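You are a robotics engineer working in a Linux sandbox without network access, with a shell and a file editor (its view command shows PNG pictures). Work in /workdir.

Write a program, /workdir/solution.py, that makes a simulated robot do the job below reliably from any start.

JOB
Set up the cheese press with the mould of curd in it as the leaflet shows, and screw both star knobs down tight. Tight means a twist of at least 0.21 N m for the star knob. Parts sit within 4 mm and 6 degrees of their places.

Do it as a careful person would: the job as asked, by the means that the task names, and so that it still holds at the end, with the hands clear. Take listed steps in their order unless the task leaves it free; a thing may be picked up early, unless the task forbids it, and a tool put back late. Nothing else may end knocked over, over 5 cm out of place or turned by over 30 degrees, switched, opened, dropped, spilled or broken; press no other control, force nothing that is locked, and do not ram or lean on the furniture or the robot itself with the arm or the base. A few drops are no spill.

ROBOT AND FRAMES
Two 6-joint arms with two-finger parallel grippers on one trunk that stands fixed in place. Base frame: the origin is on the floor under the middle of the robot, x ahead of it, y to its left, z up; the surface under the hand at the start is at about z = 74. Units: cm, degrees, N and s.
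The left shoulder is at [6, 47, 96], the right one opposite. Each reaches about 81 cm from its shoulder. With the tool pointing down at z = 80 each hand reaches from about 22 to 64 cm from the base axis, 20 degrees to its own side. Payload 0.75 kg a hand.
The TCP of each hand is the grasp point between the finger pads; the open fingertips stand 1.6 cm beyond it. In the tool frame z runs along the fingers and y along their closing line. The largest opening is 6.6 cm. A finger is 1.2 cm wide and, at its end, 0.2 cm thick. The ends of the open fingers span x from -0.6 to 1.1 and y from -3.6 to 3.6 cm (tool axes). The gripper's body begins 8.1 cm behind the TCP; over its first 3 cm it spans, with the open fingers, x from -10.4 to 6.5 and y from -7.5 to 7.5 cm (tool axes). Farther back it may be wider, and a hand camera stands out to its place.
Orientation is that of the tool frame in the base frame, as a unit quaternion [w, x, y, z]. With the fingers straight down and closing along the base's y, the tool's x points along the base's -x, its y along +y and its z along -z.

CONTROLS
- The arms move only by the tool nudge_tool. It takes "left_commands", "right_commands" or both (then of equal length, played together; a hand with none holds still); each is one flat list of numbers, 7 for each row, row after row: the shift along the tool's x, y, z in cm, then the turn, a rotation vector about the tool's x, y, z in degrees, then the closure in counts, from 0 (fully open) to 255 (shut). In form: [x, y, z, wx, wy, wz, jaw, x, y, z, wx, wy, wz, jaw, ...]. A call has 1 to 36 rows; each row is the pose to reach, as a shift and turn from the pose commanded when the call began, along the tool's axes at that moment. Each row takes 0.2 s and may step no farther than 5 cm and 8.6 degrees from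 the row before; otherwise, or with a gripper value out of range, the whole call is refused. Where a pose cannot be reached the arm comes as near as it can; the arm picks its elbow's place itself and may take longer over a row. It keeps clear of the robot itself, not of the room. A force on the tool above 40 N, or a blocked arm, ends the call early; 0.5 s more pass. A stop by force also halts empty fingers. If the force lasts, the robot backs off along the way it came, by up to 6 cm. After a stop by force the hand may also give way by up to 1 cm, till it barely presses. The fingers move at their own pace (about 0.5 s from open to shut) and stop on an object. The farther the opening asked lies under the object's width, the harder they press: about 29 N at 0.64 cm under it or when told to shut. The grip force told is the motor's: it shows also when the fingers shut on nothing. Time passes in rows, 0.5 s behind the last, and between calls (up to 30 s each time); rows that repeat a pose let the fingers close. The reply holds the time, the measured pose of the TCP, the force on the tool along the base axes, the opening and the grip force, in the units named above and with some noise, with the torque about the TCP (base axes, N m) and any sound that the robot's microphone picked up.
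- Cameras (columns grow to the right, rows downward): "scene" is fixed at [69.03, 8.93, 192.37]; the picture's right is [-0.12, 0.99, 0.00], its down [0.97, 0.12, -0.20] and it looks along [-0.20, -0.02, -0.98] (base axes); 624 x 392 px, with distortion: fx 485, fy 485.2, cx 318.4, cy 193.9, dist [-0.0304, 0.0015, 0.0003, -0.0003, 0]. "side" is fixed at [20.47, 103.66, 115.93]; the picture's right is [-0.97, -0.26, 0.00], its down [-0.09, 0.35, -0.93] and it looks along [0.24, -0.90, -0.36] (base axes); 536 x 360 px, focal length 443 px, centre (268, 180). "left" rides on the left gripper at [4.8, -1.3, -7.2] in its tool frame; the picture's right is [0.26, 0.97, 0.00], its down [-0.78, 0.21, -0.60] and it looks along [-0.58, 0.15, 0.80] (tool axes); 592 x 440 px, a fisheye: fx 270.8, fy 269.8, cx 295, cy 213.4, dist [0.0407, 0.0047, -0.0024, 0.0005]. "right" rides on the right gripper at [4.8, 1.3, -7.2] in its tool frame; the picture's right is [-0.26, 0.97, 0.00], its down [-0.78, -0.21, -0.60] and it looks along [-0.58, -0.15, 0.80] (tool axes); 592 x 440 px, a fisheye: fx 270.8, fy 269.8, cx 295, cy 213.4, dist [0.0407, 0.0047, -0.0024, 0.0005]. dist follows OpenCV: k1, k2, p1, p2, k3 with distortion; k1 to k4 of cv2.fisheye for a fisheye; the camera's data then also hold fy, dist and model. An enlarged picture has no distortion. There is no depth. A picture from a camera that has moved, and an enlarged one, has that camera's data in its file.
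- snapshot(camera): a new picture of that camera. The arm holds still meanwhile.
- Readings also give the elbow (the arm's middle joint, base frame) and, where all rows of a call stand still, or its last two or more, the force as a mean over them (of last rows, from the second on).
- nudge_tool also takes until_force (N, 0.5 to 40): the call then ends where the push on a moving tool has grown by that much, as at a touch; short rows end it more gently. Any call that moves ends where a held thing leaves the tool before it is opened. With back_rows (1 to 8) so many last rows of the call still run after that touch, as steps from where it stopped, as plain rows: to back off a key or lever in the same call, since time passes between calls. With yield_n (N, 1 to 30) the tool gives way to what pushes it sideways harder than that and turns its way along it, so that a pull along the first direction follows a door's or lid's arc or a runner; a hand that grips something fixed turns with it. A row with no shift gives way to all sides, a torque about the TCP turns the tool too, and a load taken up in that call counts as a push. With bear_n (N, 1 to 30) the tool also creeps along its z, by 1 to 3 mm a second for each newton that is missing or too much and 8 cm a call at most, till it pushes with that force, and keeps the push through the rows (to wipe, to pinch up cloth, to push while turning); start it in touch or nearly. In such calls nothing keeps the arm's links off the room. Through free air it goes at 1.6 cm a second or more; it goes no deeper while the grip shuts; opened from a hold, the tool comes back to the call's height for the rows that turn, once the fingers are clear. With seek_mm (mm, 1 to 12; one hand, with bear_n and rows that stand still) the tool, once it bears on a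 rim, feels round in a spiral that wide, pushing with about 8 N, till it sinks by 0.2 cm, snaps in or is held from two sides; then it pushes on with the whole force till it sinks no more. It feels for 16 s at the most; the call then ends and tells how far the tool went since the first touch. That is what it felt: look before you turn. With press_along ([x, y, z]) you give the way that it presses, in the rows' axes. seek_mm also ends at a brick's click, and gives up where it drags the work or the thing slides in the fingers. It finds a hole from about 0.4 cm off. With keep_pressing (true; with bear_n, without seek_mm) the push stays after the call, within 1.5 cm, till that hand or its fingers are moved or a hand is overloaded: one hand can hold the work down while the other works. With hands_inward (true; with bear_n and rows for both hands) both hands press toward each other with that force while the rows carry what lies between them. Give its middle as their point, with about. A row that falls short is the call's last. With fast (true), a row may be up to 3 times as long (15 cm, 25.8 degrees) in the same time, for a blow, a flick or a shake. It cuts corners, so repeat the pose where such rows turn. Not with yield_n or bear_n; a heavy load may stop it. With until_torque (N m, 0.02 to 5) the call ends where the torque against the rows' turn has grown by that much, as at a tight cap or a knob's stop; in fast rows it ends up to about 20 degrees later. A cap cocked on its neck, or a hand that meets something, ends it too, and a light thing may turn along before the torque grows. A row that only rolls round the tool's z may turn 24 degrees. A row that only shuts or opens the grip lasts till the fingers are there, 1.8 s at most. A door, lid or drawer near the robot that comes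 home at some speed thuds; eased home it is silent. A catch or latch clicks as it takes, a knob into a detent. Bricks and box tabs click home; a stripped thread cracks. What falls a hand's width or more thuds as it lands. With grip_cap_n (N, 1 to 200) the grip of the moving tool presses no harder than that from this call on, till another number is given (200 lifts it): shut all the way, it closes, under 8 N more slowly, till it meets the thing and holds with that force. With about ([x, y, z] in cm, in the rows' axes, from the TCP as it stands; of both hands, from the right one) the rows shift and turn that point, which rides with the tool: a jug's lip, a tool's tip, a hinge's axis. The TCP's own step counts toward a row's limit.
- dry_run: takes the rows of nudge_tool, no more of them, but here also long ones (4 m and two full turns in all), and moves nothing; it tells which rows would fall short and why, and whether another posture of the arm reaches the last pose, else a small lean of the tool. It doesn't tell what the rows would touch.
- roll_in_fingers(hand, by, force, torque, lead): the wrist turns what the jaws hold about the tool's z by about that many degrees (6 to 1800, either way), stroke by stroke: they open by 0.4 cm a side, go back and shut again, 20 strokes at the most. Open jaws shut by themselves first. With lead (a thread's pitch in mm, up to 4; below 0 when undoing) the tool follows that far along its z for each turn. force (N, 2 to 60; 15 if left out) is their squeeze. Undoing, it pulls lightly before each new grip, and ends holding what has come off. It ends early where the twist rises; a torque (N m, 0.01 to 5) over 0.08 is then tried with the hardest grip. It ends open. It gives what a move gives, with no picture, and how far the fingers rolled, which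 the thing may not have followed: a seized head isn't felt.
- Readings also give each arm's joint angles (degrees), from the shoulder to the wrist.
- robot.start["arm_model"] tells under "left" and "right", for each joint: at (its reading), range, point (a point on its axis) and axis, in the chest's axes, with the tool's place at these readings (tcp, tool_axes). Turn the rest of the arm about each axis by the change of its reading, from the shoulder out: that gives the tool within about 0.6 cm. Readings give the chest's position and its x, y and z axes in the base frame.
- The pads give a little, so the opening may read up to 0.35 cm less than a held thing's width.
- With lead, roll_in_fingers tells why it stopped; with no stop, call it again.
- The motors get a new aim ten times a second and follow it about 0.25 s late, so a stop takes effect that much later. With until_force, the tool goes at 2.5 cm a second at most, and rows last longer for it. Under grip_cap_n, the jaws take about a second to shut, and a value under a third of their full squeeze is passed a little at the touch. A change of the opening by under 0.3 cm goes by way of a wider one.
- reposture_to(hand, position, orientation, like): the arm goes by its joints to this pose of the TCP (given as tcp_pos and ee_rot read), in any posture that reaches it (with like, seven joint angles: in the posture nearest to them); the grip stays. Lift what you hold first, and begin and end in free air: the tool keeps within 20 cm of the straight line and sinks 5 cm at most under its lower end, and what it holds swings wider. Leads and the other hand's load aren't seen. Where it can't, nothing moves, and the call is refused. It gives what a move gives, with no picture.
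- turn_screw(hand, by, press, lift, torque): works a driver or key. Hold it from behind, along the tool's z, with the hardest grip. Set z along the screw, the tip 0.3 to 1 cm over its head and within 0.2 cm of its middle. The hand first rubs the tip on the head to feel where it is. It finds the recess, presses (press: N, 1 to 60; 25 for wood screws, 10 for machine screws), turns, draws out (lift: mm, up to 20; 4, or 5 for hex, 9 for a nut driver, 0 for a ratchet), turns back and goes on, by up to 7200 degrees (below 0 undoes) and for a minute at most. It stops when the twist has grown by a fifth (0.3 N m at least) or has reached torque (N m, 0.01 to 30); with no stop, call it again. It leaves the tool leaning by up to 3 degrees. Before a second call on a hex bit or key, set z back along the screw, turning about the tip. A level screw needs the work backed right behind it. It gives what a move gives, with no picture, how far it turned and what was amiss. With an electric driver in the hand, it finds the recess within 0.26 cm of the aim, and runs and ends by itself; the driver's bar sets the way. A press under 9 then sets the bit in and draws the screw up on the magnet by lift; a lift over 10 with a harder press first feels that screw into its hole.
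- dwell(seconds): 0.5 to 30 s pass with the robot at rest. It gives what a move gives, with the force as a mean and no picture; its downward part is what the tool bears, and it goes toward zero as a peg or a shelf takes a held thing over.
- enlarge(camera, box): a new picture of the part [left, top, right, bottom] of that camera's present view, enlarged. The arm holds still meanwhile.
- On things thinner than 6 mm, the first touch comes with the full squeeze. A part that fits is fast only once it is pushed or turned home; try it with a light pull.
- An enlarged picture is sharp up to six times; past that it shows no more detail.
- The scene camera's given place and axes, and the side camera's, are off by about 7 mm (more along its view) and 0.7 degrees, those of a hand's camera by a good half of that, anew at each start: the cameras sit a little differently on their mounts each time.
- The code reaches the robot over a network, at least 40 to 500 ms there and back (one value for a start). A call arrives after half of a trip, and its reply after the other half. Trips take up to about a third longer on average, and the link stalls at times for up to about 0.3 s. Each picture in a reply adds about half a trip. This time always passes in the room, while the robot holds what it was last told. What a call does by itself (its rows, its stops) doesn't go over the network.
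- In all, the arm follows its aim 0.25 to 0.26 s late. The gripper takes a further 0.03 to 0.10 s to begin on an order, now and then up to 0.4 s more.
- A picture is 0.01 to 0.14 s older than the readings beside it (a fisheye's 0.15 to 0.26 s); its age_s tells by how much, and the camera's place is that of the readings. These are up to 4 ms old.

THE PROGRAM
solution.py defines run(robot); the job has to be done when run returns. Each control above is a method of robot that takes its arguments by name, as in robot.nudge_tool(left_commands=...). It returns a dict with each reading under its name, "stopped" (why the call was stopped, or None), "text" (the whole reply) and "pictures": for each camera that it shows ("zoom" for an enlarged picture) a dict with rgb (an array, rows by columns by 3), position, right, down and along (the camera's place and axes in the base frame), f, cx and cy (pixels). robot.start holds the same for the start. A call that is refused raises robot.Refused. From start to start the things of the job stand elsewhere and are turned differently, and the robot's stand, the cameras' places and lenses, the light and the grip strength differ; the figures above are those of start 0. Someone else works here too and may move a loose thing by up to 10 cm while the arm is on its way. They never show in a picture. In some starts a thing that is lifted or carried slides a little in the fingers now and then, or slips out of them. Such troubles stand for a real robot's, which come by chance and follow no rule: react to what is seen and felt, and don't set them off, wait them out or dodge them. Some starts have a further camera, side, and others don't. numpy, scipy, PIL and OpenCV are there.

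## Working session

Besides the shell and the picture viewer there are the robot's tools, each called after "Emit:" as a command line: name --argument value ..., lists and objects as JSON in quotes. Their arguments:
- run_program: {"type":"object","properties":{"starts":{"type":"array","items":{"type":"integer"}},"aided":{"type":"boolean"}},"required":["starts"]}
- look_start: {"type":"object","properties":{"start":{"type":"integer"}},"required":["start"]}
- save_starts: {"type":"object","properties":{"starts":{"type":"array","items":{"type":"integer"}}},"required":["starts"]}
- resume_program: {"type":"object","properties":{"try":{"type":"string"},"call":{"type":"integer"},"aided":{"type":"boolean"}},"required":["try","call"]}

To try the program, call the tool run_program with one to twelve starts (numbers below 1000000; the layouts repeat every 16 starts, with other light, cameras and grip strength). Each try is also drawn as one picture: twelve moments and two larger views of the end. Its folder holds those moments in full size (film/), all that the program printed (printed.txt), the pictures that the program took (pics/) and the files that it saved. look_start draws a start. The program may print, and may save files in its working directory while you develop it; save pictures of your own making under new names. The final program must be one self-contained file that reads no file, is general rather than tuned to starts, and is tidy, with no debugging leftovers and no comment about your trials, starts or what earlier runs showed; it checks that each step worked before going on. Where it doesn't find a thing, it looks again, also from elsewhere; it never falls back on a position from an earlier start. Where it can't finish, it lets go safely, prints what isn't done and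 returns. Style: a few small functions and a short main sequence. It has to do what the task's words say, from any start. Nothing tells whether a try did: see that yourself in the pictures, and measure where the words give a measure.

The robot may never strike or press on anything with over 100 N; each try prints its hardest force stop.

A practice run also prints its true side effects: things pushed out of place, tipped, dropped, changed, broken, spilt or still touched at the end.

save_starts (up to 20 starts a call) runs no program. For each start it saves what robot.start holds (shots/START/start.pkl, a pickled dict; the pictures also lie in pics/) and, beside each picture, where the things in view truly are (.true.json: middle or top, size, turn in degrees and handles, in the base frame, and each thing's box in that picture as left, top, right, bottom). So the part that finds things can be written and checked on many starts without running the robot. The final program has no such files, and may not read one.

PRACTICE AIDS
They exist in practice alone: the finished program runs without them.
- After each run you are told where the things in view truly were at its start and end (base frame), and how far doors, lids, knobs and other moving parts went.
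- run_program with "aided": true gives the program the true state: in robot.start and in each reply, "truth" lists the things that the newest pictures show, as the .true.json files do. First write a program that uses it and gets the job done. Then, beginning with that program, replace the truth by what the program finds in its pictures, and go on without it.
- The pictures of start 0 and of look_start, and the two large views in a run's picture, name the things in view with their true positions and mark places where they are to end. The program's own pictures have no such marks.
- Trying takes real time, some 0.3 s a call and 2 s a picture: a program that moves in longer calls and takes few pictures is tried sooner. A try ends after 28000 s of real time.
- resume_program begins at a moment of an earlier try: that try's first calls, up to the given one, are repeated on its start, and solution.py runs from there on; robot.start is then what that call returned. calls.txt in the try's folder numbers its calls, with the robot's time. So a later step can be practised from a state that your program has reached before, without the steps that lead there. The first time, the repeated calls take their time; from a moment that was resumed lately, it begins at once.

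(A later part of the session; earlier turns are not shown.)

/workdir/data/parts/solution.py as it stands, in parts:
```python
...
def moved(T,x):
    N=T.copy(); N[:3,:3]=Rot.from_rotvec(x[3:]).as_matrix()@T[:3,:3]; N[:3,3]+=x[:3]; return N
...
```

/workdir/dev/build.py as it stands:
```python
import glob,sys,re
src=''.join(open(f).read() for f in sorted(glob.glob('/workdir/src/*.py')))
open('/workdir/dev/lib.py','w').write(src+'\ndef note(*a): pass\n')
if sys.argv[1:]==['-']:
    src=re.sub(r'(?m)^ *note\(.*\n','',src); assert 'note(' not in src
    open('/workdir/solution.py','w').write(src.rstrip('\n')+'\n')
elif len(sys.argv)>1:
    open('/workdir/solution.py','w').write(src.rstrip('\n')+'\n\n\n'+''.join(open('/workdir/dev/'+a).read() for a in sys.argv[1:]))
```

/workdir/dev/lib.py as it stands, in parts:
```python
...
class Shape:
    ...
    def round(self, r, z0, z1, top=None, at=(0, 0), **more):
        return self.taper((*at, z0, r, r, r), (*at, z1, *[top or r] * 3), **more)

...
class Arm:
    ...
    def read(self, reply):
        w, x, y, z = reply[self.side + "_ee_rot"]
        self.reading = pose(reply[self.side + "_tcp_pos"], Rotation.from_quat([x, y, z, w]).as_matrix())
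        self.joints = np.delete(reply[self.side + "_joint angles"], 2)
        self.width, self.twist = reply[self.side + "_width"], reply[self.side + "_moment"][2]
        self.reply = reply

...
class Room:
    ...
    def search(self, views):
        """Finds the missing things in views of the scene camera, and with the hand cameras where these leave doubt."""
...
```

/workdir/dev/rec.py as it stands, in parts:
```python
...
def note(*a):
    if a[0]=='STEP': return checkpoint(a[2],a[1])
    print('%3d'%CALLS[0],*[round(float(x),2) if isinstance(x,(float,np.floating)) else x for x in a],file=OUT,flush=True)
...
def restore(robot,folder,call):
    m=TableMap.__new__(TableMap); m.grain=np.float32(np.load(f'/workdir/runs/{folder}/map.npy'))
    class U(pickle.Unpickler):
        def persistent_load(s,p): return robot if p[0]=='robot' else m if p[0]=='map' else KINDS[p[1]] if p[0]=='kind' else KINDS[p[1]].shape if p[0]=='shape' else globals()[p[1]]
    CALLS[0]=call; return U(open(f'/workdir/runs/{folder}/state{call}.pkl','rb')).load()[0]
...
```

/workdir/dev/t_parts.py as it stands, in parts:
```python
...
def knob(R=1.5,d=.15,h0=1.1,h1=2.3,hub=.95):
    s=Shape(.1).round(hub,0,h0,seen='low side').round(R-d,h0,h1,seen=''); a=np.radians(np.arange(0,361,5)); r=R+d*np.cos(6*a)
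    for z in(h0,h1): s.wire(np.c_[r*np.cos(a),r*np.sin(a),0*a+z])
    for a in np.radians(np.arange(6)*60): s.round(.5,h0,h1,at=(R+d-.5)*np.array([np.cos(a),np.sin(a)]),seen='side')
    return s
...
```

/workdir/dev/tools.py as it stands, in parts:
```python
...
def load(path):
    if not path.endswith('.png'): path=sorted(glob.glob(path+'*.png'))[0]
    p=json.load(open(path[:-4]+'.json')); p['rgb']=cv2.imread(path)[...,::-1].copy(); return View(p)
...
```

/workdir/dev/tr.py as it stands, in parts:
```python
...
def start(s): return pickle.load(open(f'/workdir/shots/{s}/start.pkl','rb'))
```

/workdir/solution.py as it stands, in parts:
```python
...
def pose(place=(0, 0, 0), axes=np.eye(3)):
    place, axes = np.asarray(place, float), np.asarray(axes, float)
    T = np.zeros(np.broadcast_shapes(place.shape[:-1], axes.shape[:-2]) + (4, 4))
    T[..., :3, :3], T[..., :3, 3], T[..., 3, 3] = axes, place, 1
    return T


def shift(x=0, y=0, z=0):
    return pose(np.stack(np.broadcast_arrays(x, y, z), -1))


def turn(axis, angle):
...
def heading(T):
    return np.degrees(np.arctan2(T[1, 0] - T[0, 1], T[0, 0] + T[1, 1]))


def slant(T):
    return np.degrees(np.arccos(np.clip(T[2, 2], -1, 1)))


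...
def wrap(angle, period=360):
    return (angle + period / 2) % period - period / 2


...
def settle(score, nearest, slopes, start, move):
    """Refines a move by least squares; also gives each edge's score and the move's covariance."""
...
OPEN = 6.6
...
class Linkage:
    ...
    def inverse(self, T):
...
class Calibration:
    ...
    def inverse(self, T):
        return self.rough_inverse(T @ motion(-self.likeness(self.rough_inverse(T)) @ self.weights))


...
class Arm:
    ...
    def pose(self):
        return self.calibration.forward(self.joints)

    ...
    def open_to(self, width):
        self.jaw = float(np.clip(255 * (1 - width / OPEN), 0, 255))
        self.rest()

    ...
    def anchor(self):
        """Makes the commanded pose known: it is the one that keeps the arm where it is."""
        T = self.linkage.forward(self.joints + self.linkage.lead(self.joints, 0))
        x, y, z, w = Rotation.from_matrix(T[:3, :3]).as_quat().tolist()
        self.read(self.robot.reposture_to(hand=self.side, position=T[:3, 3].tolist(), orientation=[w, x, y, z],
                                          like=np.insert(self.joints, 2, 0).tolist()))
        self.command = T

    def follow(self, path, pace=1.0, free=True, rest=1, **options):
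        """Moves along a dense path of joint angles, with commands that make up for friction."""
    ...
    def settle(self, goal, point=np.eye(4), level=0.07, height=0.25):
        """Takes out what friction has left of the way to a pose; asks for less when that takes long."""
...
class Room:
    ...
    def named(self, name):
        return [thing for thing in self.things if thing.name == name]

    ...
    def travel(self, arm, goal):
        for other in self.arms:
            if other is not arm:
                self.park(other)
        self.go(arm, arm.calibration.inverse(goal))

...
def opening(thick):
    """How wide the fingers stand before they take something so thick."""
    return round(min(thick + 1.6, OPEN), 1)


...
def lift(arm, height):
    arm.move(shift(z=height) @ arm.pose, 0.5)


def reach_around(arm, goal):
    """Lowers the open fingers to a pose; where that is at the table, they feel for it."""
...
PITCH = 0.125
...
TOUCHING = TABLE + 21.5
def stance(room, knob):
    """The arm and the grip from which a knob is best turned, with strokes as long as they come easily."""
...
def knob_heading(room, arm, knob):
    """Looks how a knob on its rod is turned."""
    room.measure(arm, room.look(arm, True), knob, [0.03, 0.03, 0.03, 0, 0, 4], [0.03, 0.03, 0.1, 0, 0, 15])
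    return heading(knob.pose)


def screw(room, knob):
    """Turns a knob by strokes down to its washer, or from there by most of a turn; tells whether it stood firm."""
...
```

```bash
cd /workdir && python3 - <<'E'
import pickle,numpy as np,glob,sys
sys.path.insert(0,'dev')
np.set_printoptions(precision=2,suppress=True,linewidth=200)
import re
for run in ('031_start68','031_start61','031_start70'):
    LOG,F=pickle.load(open(f'runs/{run}/log.pkl','rb'))
    L=[l for l in open(f'runs/{run}/log.txt') if 'fit star knob' in l]
    K=[f for f in F if f[1]=='star knob']
    best={}
    for l,f in zip(L,K):
        m=float(re.search(r'match (\S+)',l)[1])
        if m>best.get(f[0],(0,))[0]: best[f[0]]=(m,f[2][:3,3],f[3][:3,3],np.degrees(np.arctan2(f[3][1,0],f[3][0,0]))%60)
    print(run)
    for c,v in best.items():
        if v[2][2]>94 and v[2][2]<96.3: print(c,*v[:3],round(v[3],1))
E
```

```text
031_start68
468 0.88 [ 29.95 -11.2   96.05] [ 29.99 -11.14  96.17] 25.8
531 0.86 [ 49.94 -11.41  96.05] [ 49.98 -11.44  96.13] 27.0
649 0.94 [ 29.99 -11.14  95.58] [ 29.95 -11.12  95.58] 57.8
668 0.9 [ 49.99 -11.43  95.56] [ 49.95 -11.49  95.53] 42.9
689 0.89 [ 49.95 -11.49  95.49] [ 49.96 -11.48  95.52] 5.2
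694 0.94 [ 29.95 -11.12  95.46] [ 29.97 -11.14  95.48] 57.2
716 0.87 [ 49.96 -11.48  95.52] [ 49.97 -11.43  95.48] 5.4
737 0.94 [ 49.97 -11.43  95.47] [ 49.91 -11.46  95.48] 4.4
742 0.94 [ 29.97 -11.14  95.35] [ 29.94 -11.12  95.33] 58.2
757 0.92 [ 29.94 -11.12  95.3 ] [ 30.01 -11.21  95.27] 39.3
762 0.84 [ 49.91 -11.46  95.48] [ 49.97 -11.46  95.54] 4.5
859 0.89 [ 30.01 -11.21  95.27] [ 30.   -11.11  95.32] 39.2
871 0.91 [ 30.   -11.11  95.3 ] [ 29.98 -11.13  95.32] 39.1
876 0.88 [ 49.99 -11.46  95.42] [ 49.96 -11.5   95.49] 56.3
907 0.92 [ 29.98 -11.13  95.32] [ 29.96 -11.11  95.32] 39.2
923 0.92 [ 29.96 -11.11  95.31] [ 29.97 -11.1   95.33] 39.2
928 0.91 [ 49.96 -11.5   95.37] [ 49.91 -11.49  95.37] 48.1
969 0.9 [ 49.92 -11.49  95.25] [ 49.96 -11.4   95.38] 31.0
974 0.91 [ 29.97 -11.1   95.33] [ 29.97 -11.1   95.35] 39.3
991 0.92 [ 29.98 -11.1   95.34] [ 30.   -11.12  95.33] 39.1
996 0.9 [ 49.96 -11.4   95.38] [ 49.93 -11.42  95.36] 30.9
1008 0.9 [ 49.93 -11.42  95.35] [ 49.97 -11.39  95.38] 30.9
1013 0.91 [ 30.   -11.12  95.33] [ 29.95 -11.09  95.35] 39.2
1035 0.93 [ 29.95 -11.08  95.32] [ 30.05 -11.2   95.31] 39.2
1040 0.91 [ 49.97 -11.39  95.38] [ 49.95 -11.39  95.4 ] 30.9
1064 0.87 [ 49.95 -11.39  95.39] [ 49.98 -11.46  95.34] 30.8
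031_start61
439 0.93 [ 36.   -10.06  96.05] [ 36.06 -10.    96.12] 12.0
553 0.79 [55.44 -5.34 96.05] [55.47 -5.37 96.1 ] 12.1
678 0.92 [ 36.06 -10.    95.53] [36.   -9.95 95.6 ] 47.7
707 0.74 [55.47 -5.36 95.53] [55.47 -5.3  95.46] 52.9
731 0.75 [55.47 -5.3  95.44] [55.4  -5.22 95.5 ] 49.9
736 0.94 [36.   -9.95 95.48] [36.02 -9.96 95.52] 58.0
762 0.74 [55.44 -5.2  95.48] [55.44 -5.26 95.44] 50.3
784 0.72 [55.45 -5.25 95.42] [55.43 -5.37 95.38] 47.1
789 0.96 [36.03 -9.96 95.39] [36.   -9.97 95.35] 58.9
801 0.93 [36.   -9.97 95.32] [36.07 -9.99 95.28] 37.4
806 0.73 [55.43 -5.37 95.38] [55.44 -5.43 95.48] 47.4
825 0.79 [55.47 -5.41 95.45] [55.43 -5.4  95.44] 44.9
830 0.9 [36.07 -9.99 95.28] [35.97 -9.92 95.31] 37.3
842 0.94 [35.97 -9.92 95.29] [36.04 -9.91 95.35] 37.2
847 0.77 [55.43 -5.4  95.44] [55.44 -5.43 95.41] 45.3
867 0.79 [55.44 -5.43 95.41] [55.45 -5.41 95.46] 45.6
872 0.93 [36.04 -9.91 95.35] [36.   -9.91 95.32] 37.2
890 0.91 [36.   -9.91 95.33] [35.97 -9.9  95.28] 37.3
895 0.78 [55.45 -5.41 95.46] [55.46 -5.45 95.46] 45.9
917 0.77 [55.46 -5.45 95.44] [55.47 -5.38 95.42] 41.2
031_start70
474 0.91 [30.96 -5.53 96.05] [30.94 -5.46 96.12] 24.8
544 0.87 [ 50.03 -11.57  96.05] [ 50.   -11.54  96.12] 24.1
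666 0.93 [30.94 -5.45 95.54] [30.91 -5.43 95.52] 57.8
705 0.84 [ 50.   -11.54  95.56] [ 49.97 -11.52  95.55] 43.7
724 0.88 [ 49.97 -11.52  95.51] [ 50.01 -11.54  95.53] 3.6
729 0.91 [30.91 -5.43 95.4 ] [30.96 -5.43 95.48] 29.6
755 0.95 [30.96 -5.43 95.36] [30.97 -5.47 95.33] 33.4
760 0.84 [ 50.01 -11.54  95.53] [ 50.   -11.5   95.58] 3.8
772 0.87 [ 50.   -11.5   95.57] [ 50.01 -11.49  95.53] 3.2
777 0.93 [30.97 -5.47 95.33] [30.94 -5.41 95.34] 33.4
789 0.9 [30.94 -5.41 95.32] [30.99 -5.45 95.34] 33.4
794 0.88 [ 50.01 -11.49  95.53] [ 49.98 -11.49  95.57] 3.2
866 0.91 [30.99 -5.45 95.35] [31.   -5.46 95.3 ] 31.2
880 0.9 [31.   -5.46 95.3 ] [30.98 -5.43 95.33] 31.3
885 0.12 [ 49.98 -11.49  95.46] [ 50.01 -11.48  95.5 ] 3.1
898 0.9 [31.01 -5.48 95.33] [30.99 -5.45 95.35] 31.2
917 0.92 [30.99 -5.45 95.34] [30.99 -5.51 95.32] 31.2
922 0.9 [ 49.76 -12.28  95.46] [ 49.73 -12.3   95.53] 55.7
938 0.89 [ 49.73 -12.29  95.53] [ 49.78 -12.34  95.49] 55.6
943 0.91 [30.99 -5.51 95.32] [31.01 -5.49 95.33] 31.1
955 0.91 [31.01 -5.49 95.33] [30.99 -5.47 95.36] 31.2
960 0.9 [ 49.78 -12.34  95.49] [ 49.71 -12.29  95.52] 55.6
977 0.88 [ 49.71 -12.29  95.51] [ 49.76 -12.27  95.54] 54.2
```

View /workdir/runs/031_start68/film.png

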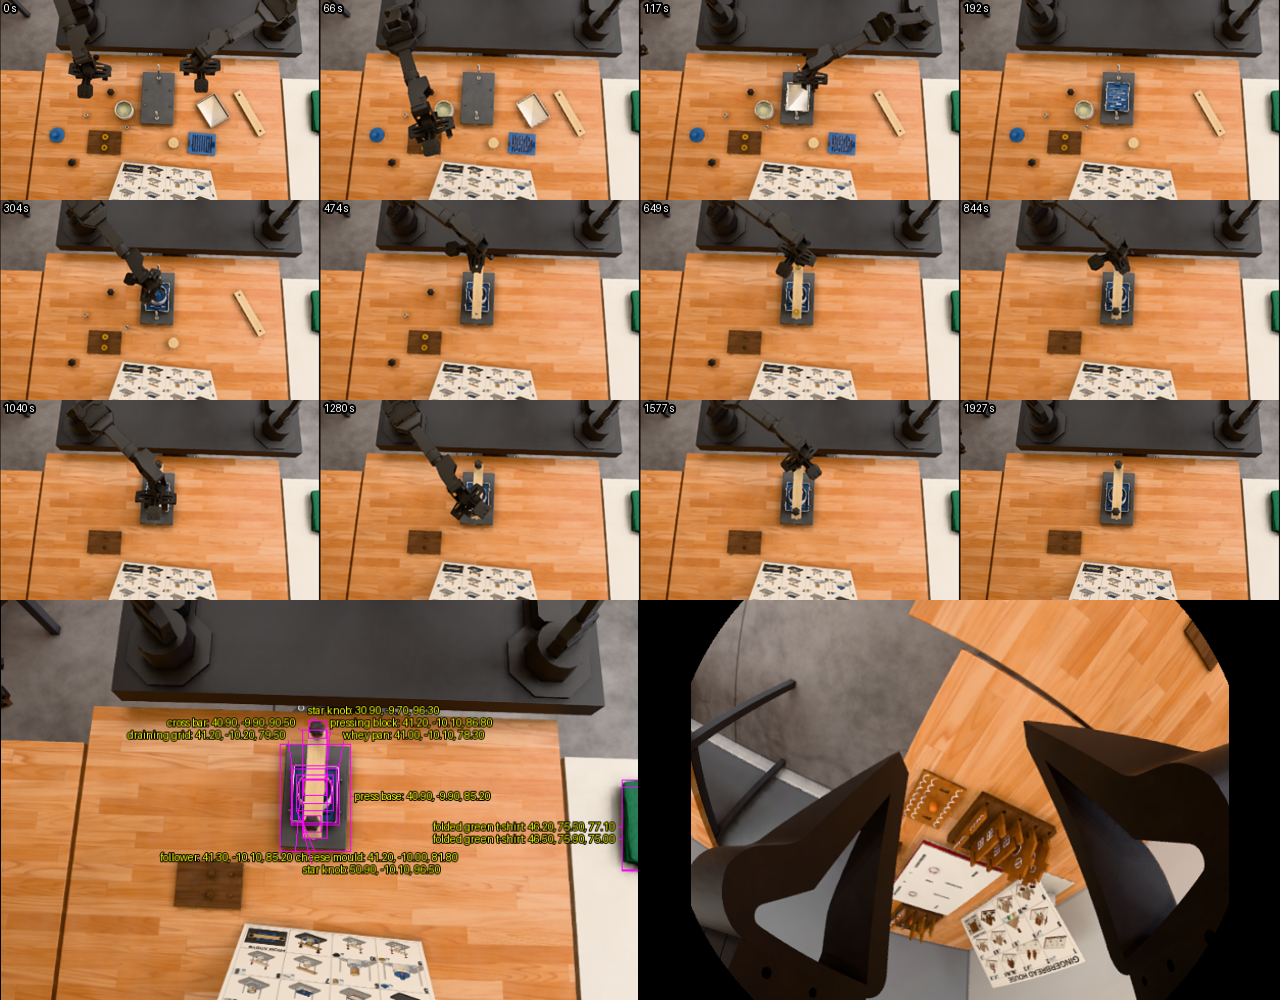

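```bash
cd /workdir && cat > dev/t_knob.py <<'E'
import re,sys,glob,numpy as np
for d in sys.argv[1:]:
    try: L=open(d+'/log.txt').read().splitlines()
    except: continue
    passes=[]; cur=None; new=True
    for l in L:
        if 'fit star knob' in l: new=True
        m=re.search(r'(\d+) STROKE (\w+) (\S+) (\d+) (\S+) (\S+) (\S+) (\S+) (\S+)',l)
        if m:
            if new: cur=dict(side=m[2][0],lean=float(m[3]),sw=m[4],z0=float(m[6]),turn=0,tw=[],w=[]); passes.append(cur); new=False
            cur['turn']+=float(m[5]); cur['tw'].append(float(m[8])); cur['w'].append(float(m[7])); cur['el']=m[9]
        m=re.search(r'FIRM (\w+) (\w+) \S+ (\S+)',l)
        if m and m[1]=='True': cur['moved']=float(m[3])
    print(d)
    for k in (0,1):
        P=passes[k::2]
        if P: print('   %s lean %2.0f el %s base %.2f w %.2f |'%(P[-1]['side'],P[-1]['lean'],P[-1]['el'],np.median(P[0]['tw']),np.median(P[0]['w'])),' '.join('%.2f:%d%s'%(p['z0'],p['turn'],'(%.0f)'%p['moved'] if 'moved' in p else '*' if p['tw'][-1]>.45 else '') for p in P),'| sum %d'%sum(p['turn'] for p in P))
E
python3 dev/t_knob.py runs/031* runs/022*; python3 -c "
import json,glob
f=sorted(glob.glob('shots/0/pics/*true.json')+glob.glob('shots/0/*true.json'))[0]; print(open(f).read()[:700])"
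```

```text
runs/031_start59
   l lean  0 el 80.5 base 0.04 w 3.12 | 22.08:1658 21.51:315 21.44:284(26) 21.34:20(0) 21.35:19(0) | sum 2298
   l lean 35 el 60.5 base 0.12 w 3.12 | 22.11:1628 21.51:345 21.33:180(-16) 21.38:18(-0) 21.34:16(0) | sum 2188
runs/031_start61
   r lean  0 el 63.3 base 0.06 w 3.14 | 22.10:1633 21.60:348 21.51:358 21.35:98(21) 21.30:17(0) 21.33:6(-0) | sum 2462
   r lean 55 el 71.9 base 0.14 w 3.09 | 22.09:1619 21.46:66(3) 21.42:22(3) 21.46:21(2) 21.42:16(-0) 21.46:51(5) | sum 1797
runs/031_start64
   r lean 45 el 65.3 base 0.12 w 3.14 | 22.09:1613 21.60:350 21.34:294(9) 21.32:22(0) 21.29:176(-0) | sum 2458
   l lean 20 el 71.8 base 0.09 w 3.17 | 22.08:1659 21.51:359 21.38:180(-16) 21.35:17(-0) 21.29:17(0) | sum 2234
runs/031_start65
   r lean 40 el 64.9 base 0.09 w 3.13 | 22.13:1611 21.59:345 21.48:245(-14) 21.35:20(-0) 21.30:78(-0) | sum 2301
   r lean  0 el 69.0 base 0.07 w 3.16 | 22.11:1672 21.51:356 21.39:183(-16) 21.35:79(0) 21.38:21(-0) | sum 2313
runs/031_start66
   r lean 20 el 65.5 base 0.08 w 3.12 | 22.07:1620 21.48:345 21.37:306(-15) 21.30:5(0) 21.28:4(0) | sum 2282
   l lean 45 el 59.8 base 0.12 w 3.13 | 21.97:1592 21.48:346 21.34:180(-17) 21.35:16(-0) 21.32:3(-0) | sum 2138
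runs/031_start67
   r lean  0 el 87.1 base 0.07 w 3.17 | 22.12:1663 21.57:354 21.43:181(-16) 21.39:18(-0) 21.39:14(0) | sum 2231
   r lean 25 el 62.5 base 0.08 w 3.09 | 22.22:1617 21.68:460 21.48:115(-19) 21.35:8(0) 21.28:17(0) | sum 2219
runs/031_start68
   r lean  0 el 80.8 base 0.05 w 3.16 | 22.15:1647 21.58:359 21.48:358 21.33:100(19) 21.30:22(0) 21.32:19(0) 21.35:17(0) 21.35:79(-0) | sum 2605
   r lean 25 el 60.2 base 0.09 w 3.14 | 22.11:1589 21.53:116(-22) 21.48:20(1) 21.52:305 21.49:358 21.37:335(17) 21.36:20(-0) 21.40:25(0) | sum 2771
runs/031_start70
   r lean 20 el 61.2 base 0.07 w 3.15 | 22.11:1646 21.52:328 21.47:297(-4) 21.34:52(0) 21.30:4(-0) 21.53:2(0) 21.51:17(1) | sum 2349
   r lean  0 el 62.0 base 0.09 w 3.13 | 22.11:1585 21.55:116(-20) 21.58:4(1) 21.57:304 21.35:14(-0) 21.33:1(-0) | sum 2027
runs/031_start71
   r lean  0 el 71.6 base 0.06 w 3.15 | 22.17:1624 21.66:354 21.57:200(1) 21.49:19(0) 21.48:16(0) | sum 2216
   l lean 45 el 67.1 base 0.11 w 3.12 | 22.21:1594 21.55:466 21.38:158(21) 21.33:16(-0) 21.38:18(0) | sum 2255
runs/031_start73
   l lean  0 el 57.7 base 0.07 w 3.12 | 22.14:1626 21.60:373 21.45:183(3) 21.38:4(0) | sum 2187
   r lean  5 el 60.9 base 0.06 w 3.13 | 22.12:1671 21.55:351 21.41:127(1) 21.38:19(0) | sum 2169
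runs/031_start74
   l lean 25 el 66.1 base 0.08 w 3.13 | 22.06:1598 21.50:344 21.35:356 21.29:109(0) 21.29:18(-0) | sum 2427
   r lean 10 el 56.7 base 0.07 w 3.17 | 22.04:1657 21.51:353 21.37:181(-17) 21.34:78(-0) 21.36:197(-0) | sum 2468
runs/031_start79
   l lean 25 el 58.0 base 0.10 w 3.14 | 22.10:1620 21.51:347 21.40:242(-17) 21.29:6(-0) 21.28:15(-0) | sum 2232
   l lean  0 el 81.7 base 0.07 w 3.16 | 22.16:1651 21.49:356 21.33:103(-24) 21.38:3(0) 21.42:4(0) | sum 2118
runs/022_start32
   r lean 45 el 60.2 base 0.12 w 3.15 | 22.08:1614 21.48:355 21.39:235* 21.37:13* | sum 2219
   l lean 20 el 61.7 base 0.08 w 3.16 | 22.07:1660 21.49:356 21.36:169* 21.31:77* | sum 2262
runs/022_start33
   r lean 40 el 64.8 base 0.08 w 3.11 | 22.05:1610 21.55:343 21.40:183* 21.41:20* | sum 2158
   r lean  0 el 67.6 base 0.05 w 3.10 | 22.25:1760 21.62:415* 21.47:17* 21.51:19* | sum 2211
runs/022_start34
   r lean 20 el 59.5 base 0.08 w 3.14 | 22.11:1621 21.53:358 21.40:240* 21.35:80* | sum 2300
   l lean 50 el 66.4 base 0.12 w 3.10 | 22.19:1592 21.57:405 21.43:180* 21.27:18* | sum 2196
runs/022_start35
   r lean 25 el 62.8 base 0.09 w 3.14 | 22.03:1618 21.46:344 21.37:190* 21.36:17* | sum 2170
   r lean  0 el 87.2 base 0.04 w 3.16 | 22.17:1751 21.47:351 21.37:140* 21.34:17* | sum 2260
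runs/022_start36
   r lean  0 el 80.1 base 0.05 w 3.13 | 22.13:1619 21.61:348 21.49:264* 21.42:14* | sum 2248
   r lean 25 el 66.3 base 0.09 w 3.13 | 22.11:1589 21.58:345 21.46:180* 21.35:18* | sum 2134
runs/022_start37
   r lean 30 el 63.5 base 0.10 w 3.15 | 22.08:1629 21.48:343 21.31:188* 21.33:17* | sum 2179
   r lean  0 el 82.4 base 0.06 w 3.15 | 22.18:1600 21.60:499* 21.49:18* 21.51:19* | sum 2137
runs/022_start39
   r lean  0 el 71.1 base 0.06 w 3.15 | 22.09:1594 21.55:354 21.46:282* 21.36:17* | sum 2249
   l lean 45 el 56.6 base 0.11 w 3.11 | 22.07:1595 21.47:345 21.40:181* 21.29:13* | sum 2136
runs/022_start40
   r lean  5 el 63.2 base 0.06 w 3.17 | 22.09:1619 21.54:362 21.41:317* 21.33:19* | sum 2318
   l lean 15 el 57.9 base 0.07 w 3.10 | 22.07:1604 21.53:343 21.37:184* 21.33:21* | sum 2153
runs/022_start41
   l lean  0 el 59.1 base 0.06 w 3.15 | 22.11:1745 21.47:443 21.34:179* 21.30:4* | sum 2372
   r lean  5 el 59.9 base 0.06 w 3.14 | 22.13:1701 21.54:363 21.41:41* 21.40:4* | sum 2111
runs/022_start43
   l lean  0 el 79.9 base 0.04 w 3.13 | 22.06:1658 21.56:312 21.44:263* 21.34:115* | sum 2349
   l lean 35 el 61.7 base 0.10 w 3.14 | 22.11:1628 21.48:345 21.38:181* 21.32:19* | sum 2175
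runs/022_start46
   r lean 45 el 67.5 base 0.13 w 3.13 | 22.16:1608 21.63:349 21.49:181* 21.38:15* | sum 2154
   l lean 20 el 64.5 base 0.06 w 3.15 | 22.24:1638 21.68:530 21.48:80* 21.48:20* | sum 2269
runs/022_start47
   l lean 25 el 58.3 base 0.11 w 3.16 | 22.13:1635 21.57:339 21.37:178* 21.34:13* | sum 2167
   l lean  0 el 82.0 base 0.04 w 3.16 | 22.11:1756 21.43:367 21.34:117* 21.31:16* | sum 2258
{"time_s": 0.0, "things": [{"name": "press base", "centre": [51.7, 9.1, 85.2], "size": [26.0, 16.0, 22.5], "yaw": -95.0, "tilt": 0, "foot_top_z": [74.0, 96.5], "box": [86, 124, 312, 338]}, {"name": "whey pan", "centre": [39.0, 34.9, 75.2], "size": [14.0, 11.0, 2.4], "yaw": 7.0, "tilt": 0, "foot_top_z": [74.0, 76.4], "box": [351, 127, 450, 217]}, {"name": "draining grid", "centre": [59.7, 36.3, 76.1], "size": [13.1, 10.1, 4.2], "yaw": -81.0, "tilt": 0, "foot_top_z": [74.0, 78.2], "box": [313, 243, 384, 292]}, {"name": "cheese mould", "centre": [73.1, -33.5, 77.6], "size": [8.2, 8.2, 7.2], "yaw": -21.0, "tilt": 0, "foot_top_z": [74.0, 81.2]}, {"name": "follower", "centre": [37.7, -28.2, 76.0],
```

```bash
cd /workdir && cat dev/x_tight.py; grep -n "CHECKPOINT" runs/031_start70/log.txt runs/031_start61/log.txt | tail -3;  grep -h "CHECKPOINT" runs/031_start70/log.txt | tail -1; sed -n '659,663p' runs/031_start70/calls.txt; sed -n '671,675p' runs/031_start61/calls.txt; python3 - <<'E'
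import pickle
for run,c in (('031_start70',661),('031_start61',673)):
    LOG,F=pickle.load(open(f'runs/{run}/log.pkl','rb'))
    print(LOG[c][0],LOG[c][2]['time'],LOG[c][2]['right_tcp_pos'],LOG[c][2]['right_width'])
E
```

```text
def knob_truth(tag):
    note('KNOBS',tag,[(t['centre'],t['yaw'],t['tilt']) for t in truths() if t['name'] in('star knob','cross bar')])
_measure=Room.measure
def measure(room,arm,view,thing,*s,**k):
    if not hasattr(thing,'ok'):
        for sp in (.6,.3): thing.pose=refit(thing,[view],room.hiding(arm,[thing]),[sp,sp,.1,0,0,8],[sp,sp,.2,0,0,15])[0].pose
        thing.ok=1
    return _measure(room,arm,view,thing,*s,**k)
Room.measure=measure
def main(robot):
    start=dict(pickle.load(open('/workdir/shots/55/start.pkl','rb')))
    pics={}
    for cam in('left','right','scene'):
        r=robot.snapshot(camera=cam); pics[cam]=r['pictures'][cam]
    T={t['name']:t for t in r['truth']}; knob_truth('start')
    start.update(robot.start); start['pictures']=pics; robot.start=start
    room=Room(robot)
    for arm in room.arms: arm.jaw=255*(1-arm.width/OPEN); arm.anchor()
    views=room.tiles(); b=T['press base']
    base=Thing(KINDS['base'],shift(*b['centre'][:2],TABLE)@turn('z',b['yaw']))
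    close=room.zoom('scene',room.scene,carry(base.pose,BASE.points)); P=base.pose
    for spread in ([1,1,.5,.3,.3,1],[.3,.3,1,.8,.8,.5]):
        P=Fit([(BASE,P),(BAR,P@shift(z=15.65)),(PAN,P@shift(z=3.1)),(MOULD,P@shift(z=4.25))],spread,P,[close]+views,[(KNOB,P@shift(x,0,21.35),.3) for x in RODS]).pose
    base.pose=shift(*P[:2,3],TABLE)@turn('z',heading(P))
    for v in views+[room.scene]: v.pose=base.pose@inv(P)@v.pose
    room.base,room.things=base,[base]
    room.map=TableMap(views)
    for name,places,height,entry in STEPS:
        for x in places:
            t=Thing(KINDS[name],room.base.pose@shift(x,0,21.35 if name=='star knob' else height)); t.seated=True; room.things.append(t)
    room.recognise([Survey(views)],SURE) if 0 else None
    for name in('leaflet','peg board'): room.things+=filter(None,[likeliest([Survey(views)],KINDS[name],room.things,LIKELY)])
    for arm in room.arms: room.look_around(arm)
    for n in range(3):
        for knob in room.named('star knob'):
            try: note('SCREW',screw(room,knob))
            except Trouble as e: note('TROUBLE',e)
            robot.snapshot(camera='left'); knob_truth(n); robot.snapshot(camera='right'); knob_truth(n)
        for arm in room.arms: room.park(arm)
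        robot.snapshot(camera='scene'); knob_truth('scene %d'%n)
runs/031_start61/log.txt:428:377 CHECKPOINT 377 washer
runs/031_start61/log.txt:469:405 CHECKPOINT 405 star knob
runs/031_start61/log.txt:510:434 CHECKPOINT 434 star knob
469 CHECKPOINT 469 star knob
659 1089.7 s nudge_tool
660 1091.3 s nudge_tool
661 1092.7 s nudge_tool
662 1093.7 s nudge_tool
663 1097.2 s nudge_tool
671 1369.1 s nudge_tool
672 1370.7 s nudge_tool
673 1372.5 s nudge_tool
674 1374.0 s nudge_tool
675 1378.4 s nudge_tool
nudge_tool 1092.7 [51.1, -10.78, 100.77] 4.67
nudge_tool 1372.5 [57.03, -6.01, 101.2] 4.71
```

```bash
cd /workdir && cat > dev/x_probe.py <<'E'
def true_knob(room,arm,knob):
    r=room.robot.snapshot(camera=arm.side)
    K=[t for t in r['truth'] if t['name']=='star knob' and norm(np.subtract(t['centre'][:2],knob.pose[:2,3]))<5]
    return (K[0]['yaw'],K[0]['centre'],K[0]['tilt']) if K else (np.nan,0,0)
def stack(room,tag):
    r=room.robot.snapshot(camera='scene')
    note('STACK',tag,' '.join('%s%s/%s/%s'%(t['name'].split()[-1][:4],t['centre'],t['yaw'],t['tilt']) for t in r['truth'] if abs(t['centre'][1])<30 and t['centre'][0]<65))
def probe(room,knob,way,strokes,step=10,span=60):
    plan=stance(room,knob); arm,middle=plan.arm,heading(plan.seat.pose)
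    aim=lambda spin: pose(knob.pose[:3,3])@turn('z',middle+spin)@plan.grip
    spin=lambda: wrap(heading(arm.pose@inv(plan.grip))-middle)
    flats=lambda: way*(32-(32+way*(middle-heading(knob.pose)))%60)
    swing=lambda to,*more,**o: arm.follow(arm.calibration.inverse(aim(np.linspace(spin(),to,31))),*more,**o)
    arm.open_to(opening(plan.thick)); room.travel(arm,shift(z=3)@aim(flats())); knob_heading(room,arm,knob)
    reach_around(arm,aim(flats())); moved=[]
    for n in range(strokes):
        if n: swing(flats()); arm.settle(aim(flats()),inv(plan.grip),level=0.2,height=0.35)
        y0=true_knob(room,arm,knob)[0]; s0=spin(); arm.open_to(0)
        for to in np.r_[s0,s0-way*np.arange(step,max(way*s0+32,25)+1,step)]:
            if to!=s0: swing(to,0.6,False)
            t=true_knob(room,arm,knob)
            note('P lean',180-slant(plan.grip),'hand',s0-spin(),'knob',wrap(y0-t[0]),'twist',arm.twist,'w',arm.width,t[1:],arm.reply[arm.side+'_contact_force'])
        arm.open_to(opening(plan.thick)); t=true_knob(room,arm,knob); d=wrap(y0-t[0])
        note('END',n,'hand',s0-spin(),'knob',d,t); moved.append(d)
        knob.pose=shift(z=-PITCH*d/360)@knob.pose@turn('z',-d)
        if len(moved)>1 and max(map(abs,moved[-2:]))<8: break
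    lift(arm,3); return moved
def start_room(robot):
    folder,call=('031_start70',469) if robot.start['time']<1200 else ('031_start61',434)
    room=restore(robot,folder,call)
    for arm in room.arms: arm.read(robot.start); arm.jaw=255*(1-arm.width/OPEN); arm.anchor()
    for k in room.named('star knob'): k.pose[2,3]=TOUCHING+.03
    return room
def main(robot):
    room=start_room(robot); near,far=room.named('star knob'); stack(room,'start')
    note('NEAR',screw(room,near)); stack(room,'near pass')
    note('FAR',probe(room,far,1,10)); stack(room,'far probe')
    note('FAR UNDO',probe(room,far,-1,2)); stack(room,'far undo')
    note('FAR AGAIN',probe(room,far,1,6)); stack(room,'far again')
    note('NEAR',probe(room,near,1,14,20)); stack(room,'near probe')
    note('FAR LAST',probe(room,far,1,8)); stack(room,'far last')
E
python3 dev/build.py rec.py x_probe.py && python3 -c "import ast;ast.parse(open('solution.py').read())"
```

```text
(no output)
```

Emit:
resume_program --try "031_start70" --call 661 --aided true

```text
start 70: the program ran to its end; ended at 1474 s after 369 calls; force stops 0; side effects: none; picture: runs/032_start70/film.png
truly, at the start (base frame, cm): press base middle [41.7, -7.6, 85.2], turned -18.0 degrees; whey pan middle [39.1, 13.5, 75.2], turned -100.0 degrees; draining grid middle [55.7, 14.0, 76.1], turned -108.0 degrees; cheese mould middle [37.8, -28.7, 77.6], turned -53.0 degrees; follower middle [30.9, -40.6, 76.0], turned -80.0 degrees; pressing block middle [50.1, -24.7, 76.8], turned -124.0 degrees; cross bar middle [47.1, 31.9, 75.0], turned 171.0 degrees; spring middle [41.9, -41.4, 75.6], turned 126.0 degrees; brass washer middle [56.7, -44.8, 76.0], turned -90.0 degrees; spring middle [59.2, -25.8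, 75.6], turned 39.0 degrees; brass washer middle [51.7, -44.8, 76.0], turned -90.0 degrees; star knob middle [77.3, -47.1, 75.1], turned -141.0 degrees; star knob middle [68.4, -28.0, 75.1], turned 41.0 degrees; peg board middle [54.2, -45.3, 75.2], turned -180.0 degrees; leaflet middle [77.5, -1.3, 87.3], turned -97.0 degrees
truly, at the end (base frame, cm): press base middle [41.7, -7.6, 85.2], turned -18.0 degrees; whey pan middle [41.6, -7.5, 78.3], turned 163.0 degrees; draining grid middle [41.7, -7.6, 79.6], turned 163.0 degrees; cheese mould middle [41.8, -7.6, 81.9], turned -29.0 degrees; follower middle [41.8, -7.5, 85.3], turned -52.0 degrees; pressing block middle [41.9, -7.4, 86.9], turned -97.0 degrees; cross bar middle [41.8, -7.5, 90.7], turned -18.0 degrees; spring middle [51.3, -10.7, 93.4], turned -178.0 degrees; brass washer middle [32.1, -4.6, 95.0], turned -41.0 degrees; spring middle [32.1, -4.5, 93.2], turned 81.0 degrees; brass washer middle [51.3, -10.7, 95.2], turned -59.0 degrees; star knob middle [51.2, -10.6, 96.6], turned -28.0 degrees; star knob middle [32.2, -4.5, 96.4], turned 30.0 degrees; leaflet middle [77.5, -1.3, 87.3], turned -97.0 degrees; folded green t-shirt middle [41.2, 75.5, 77.1], turned -89.0 degrees; folded green t-shirt middle [41.5, 75.9, 75.0], turned -91.0 degrees
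```

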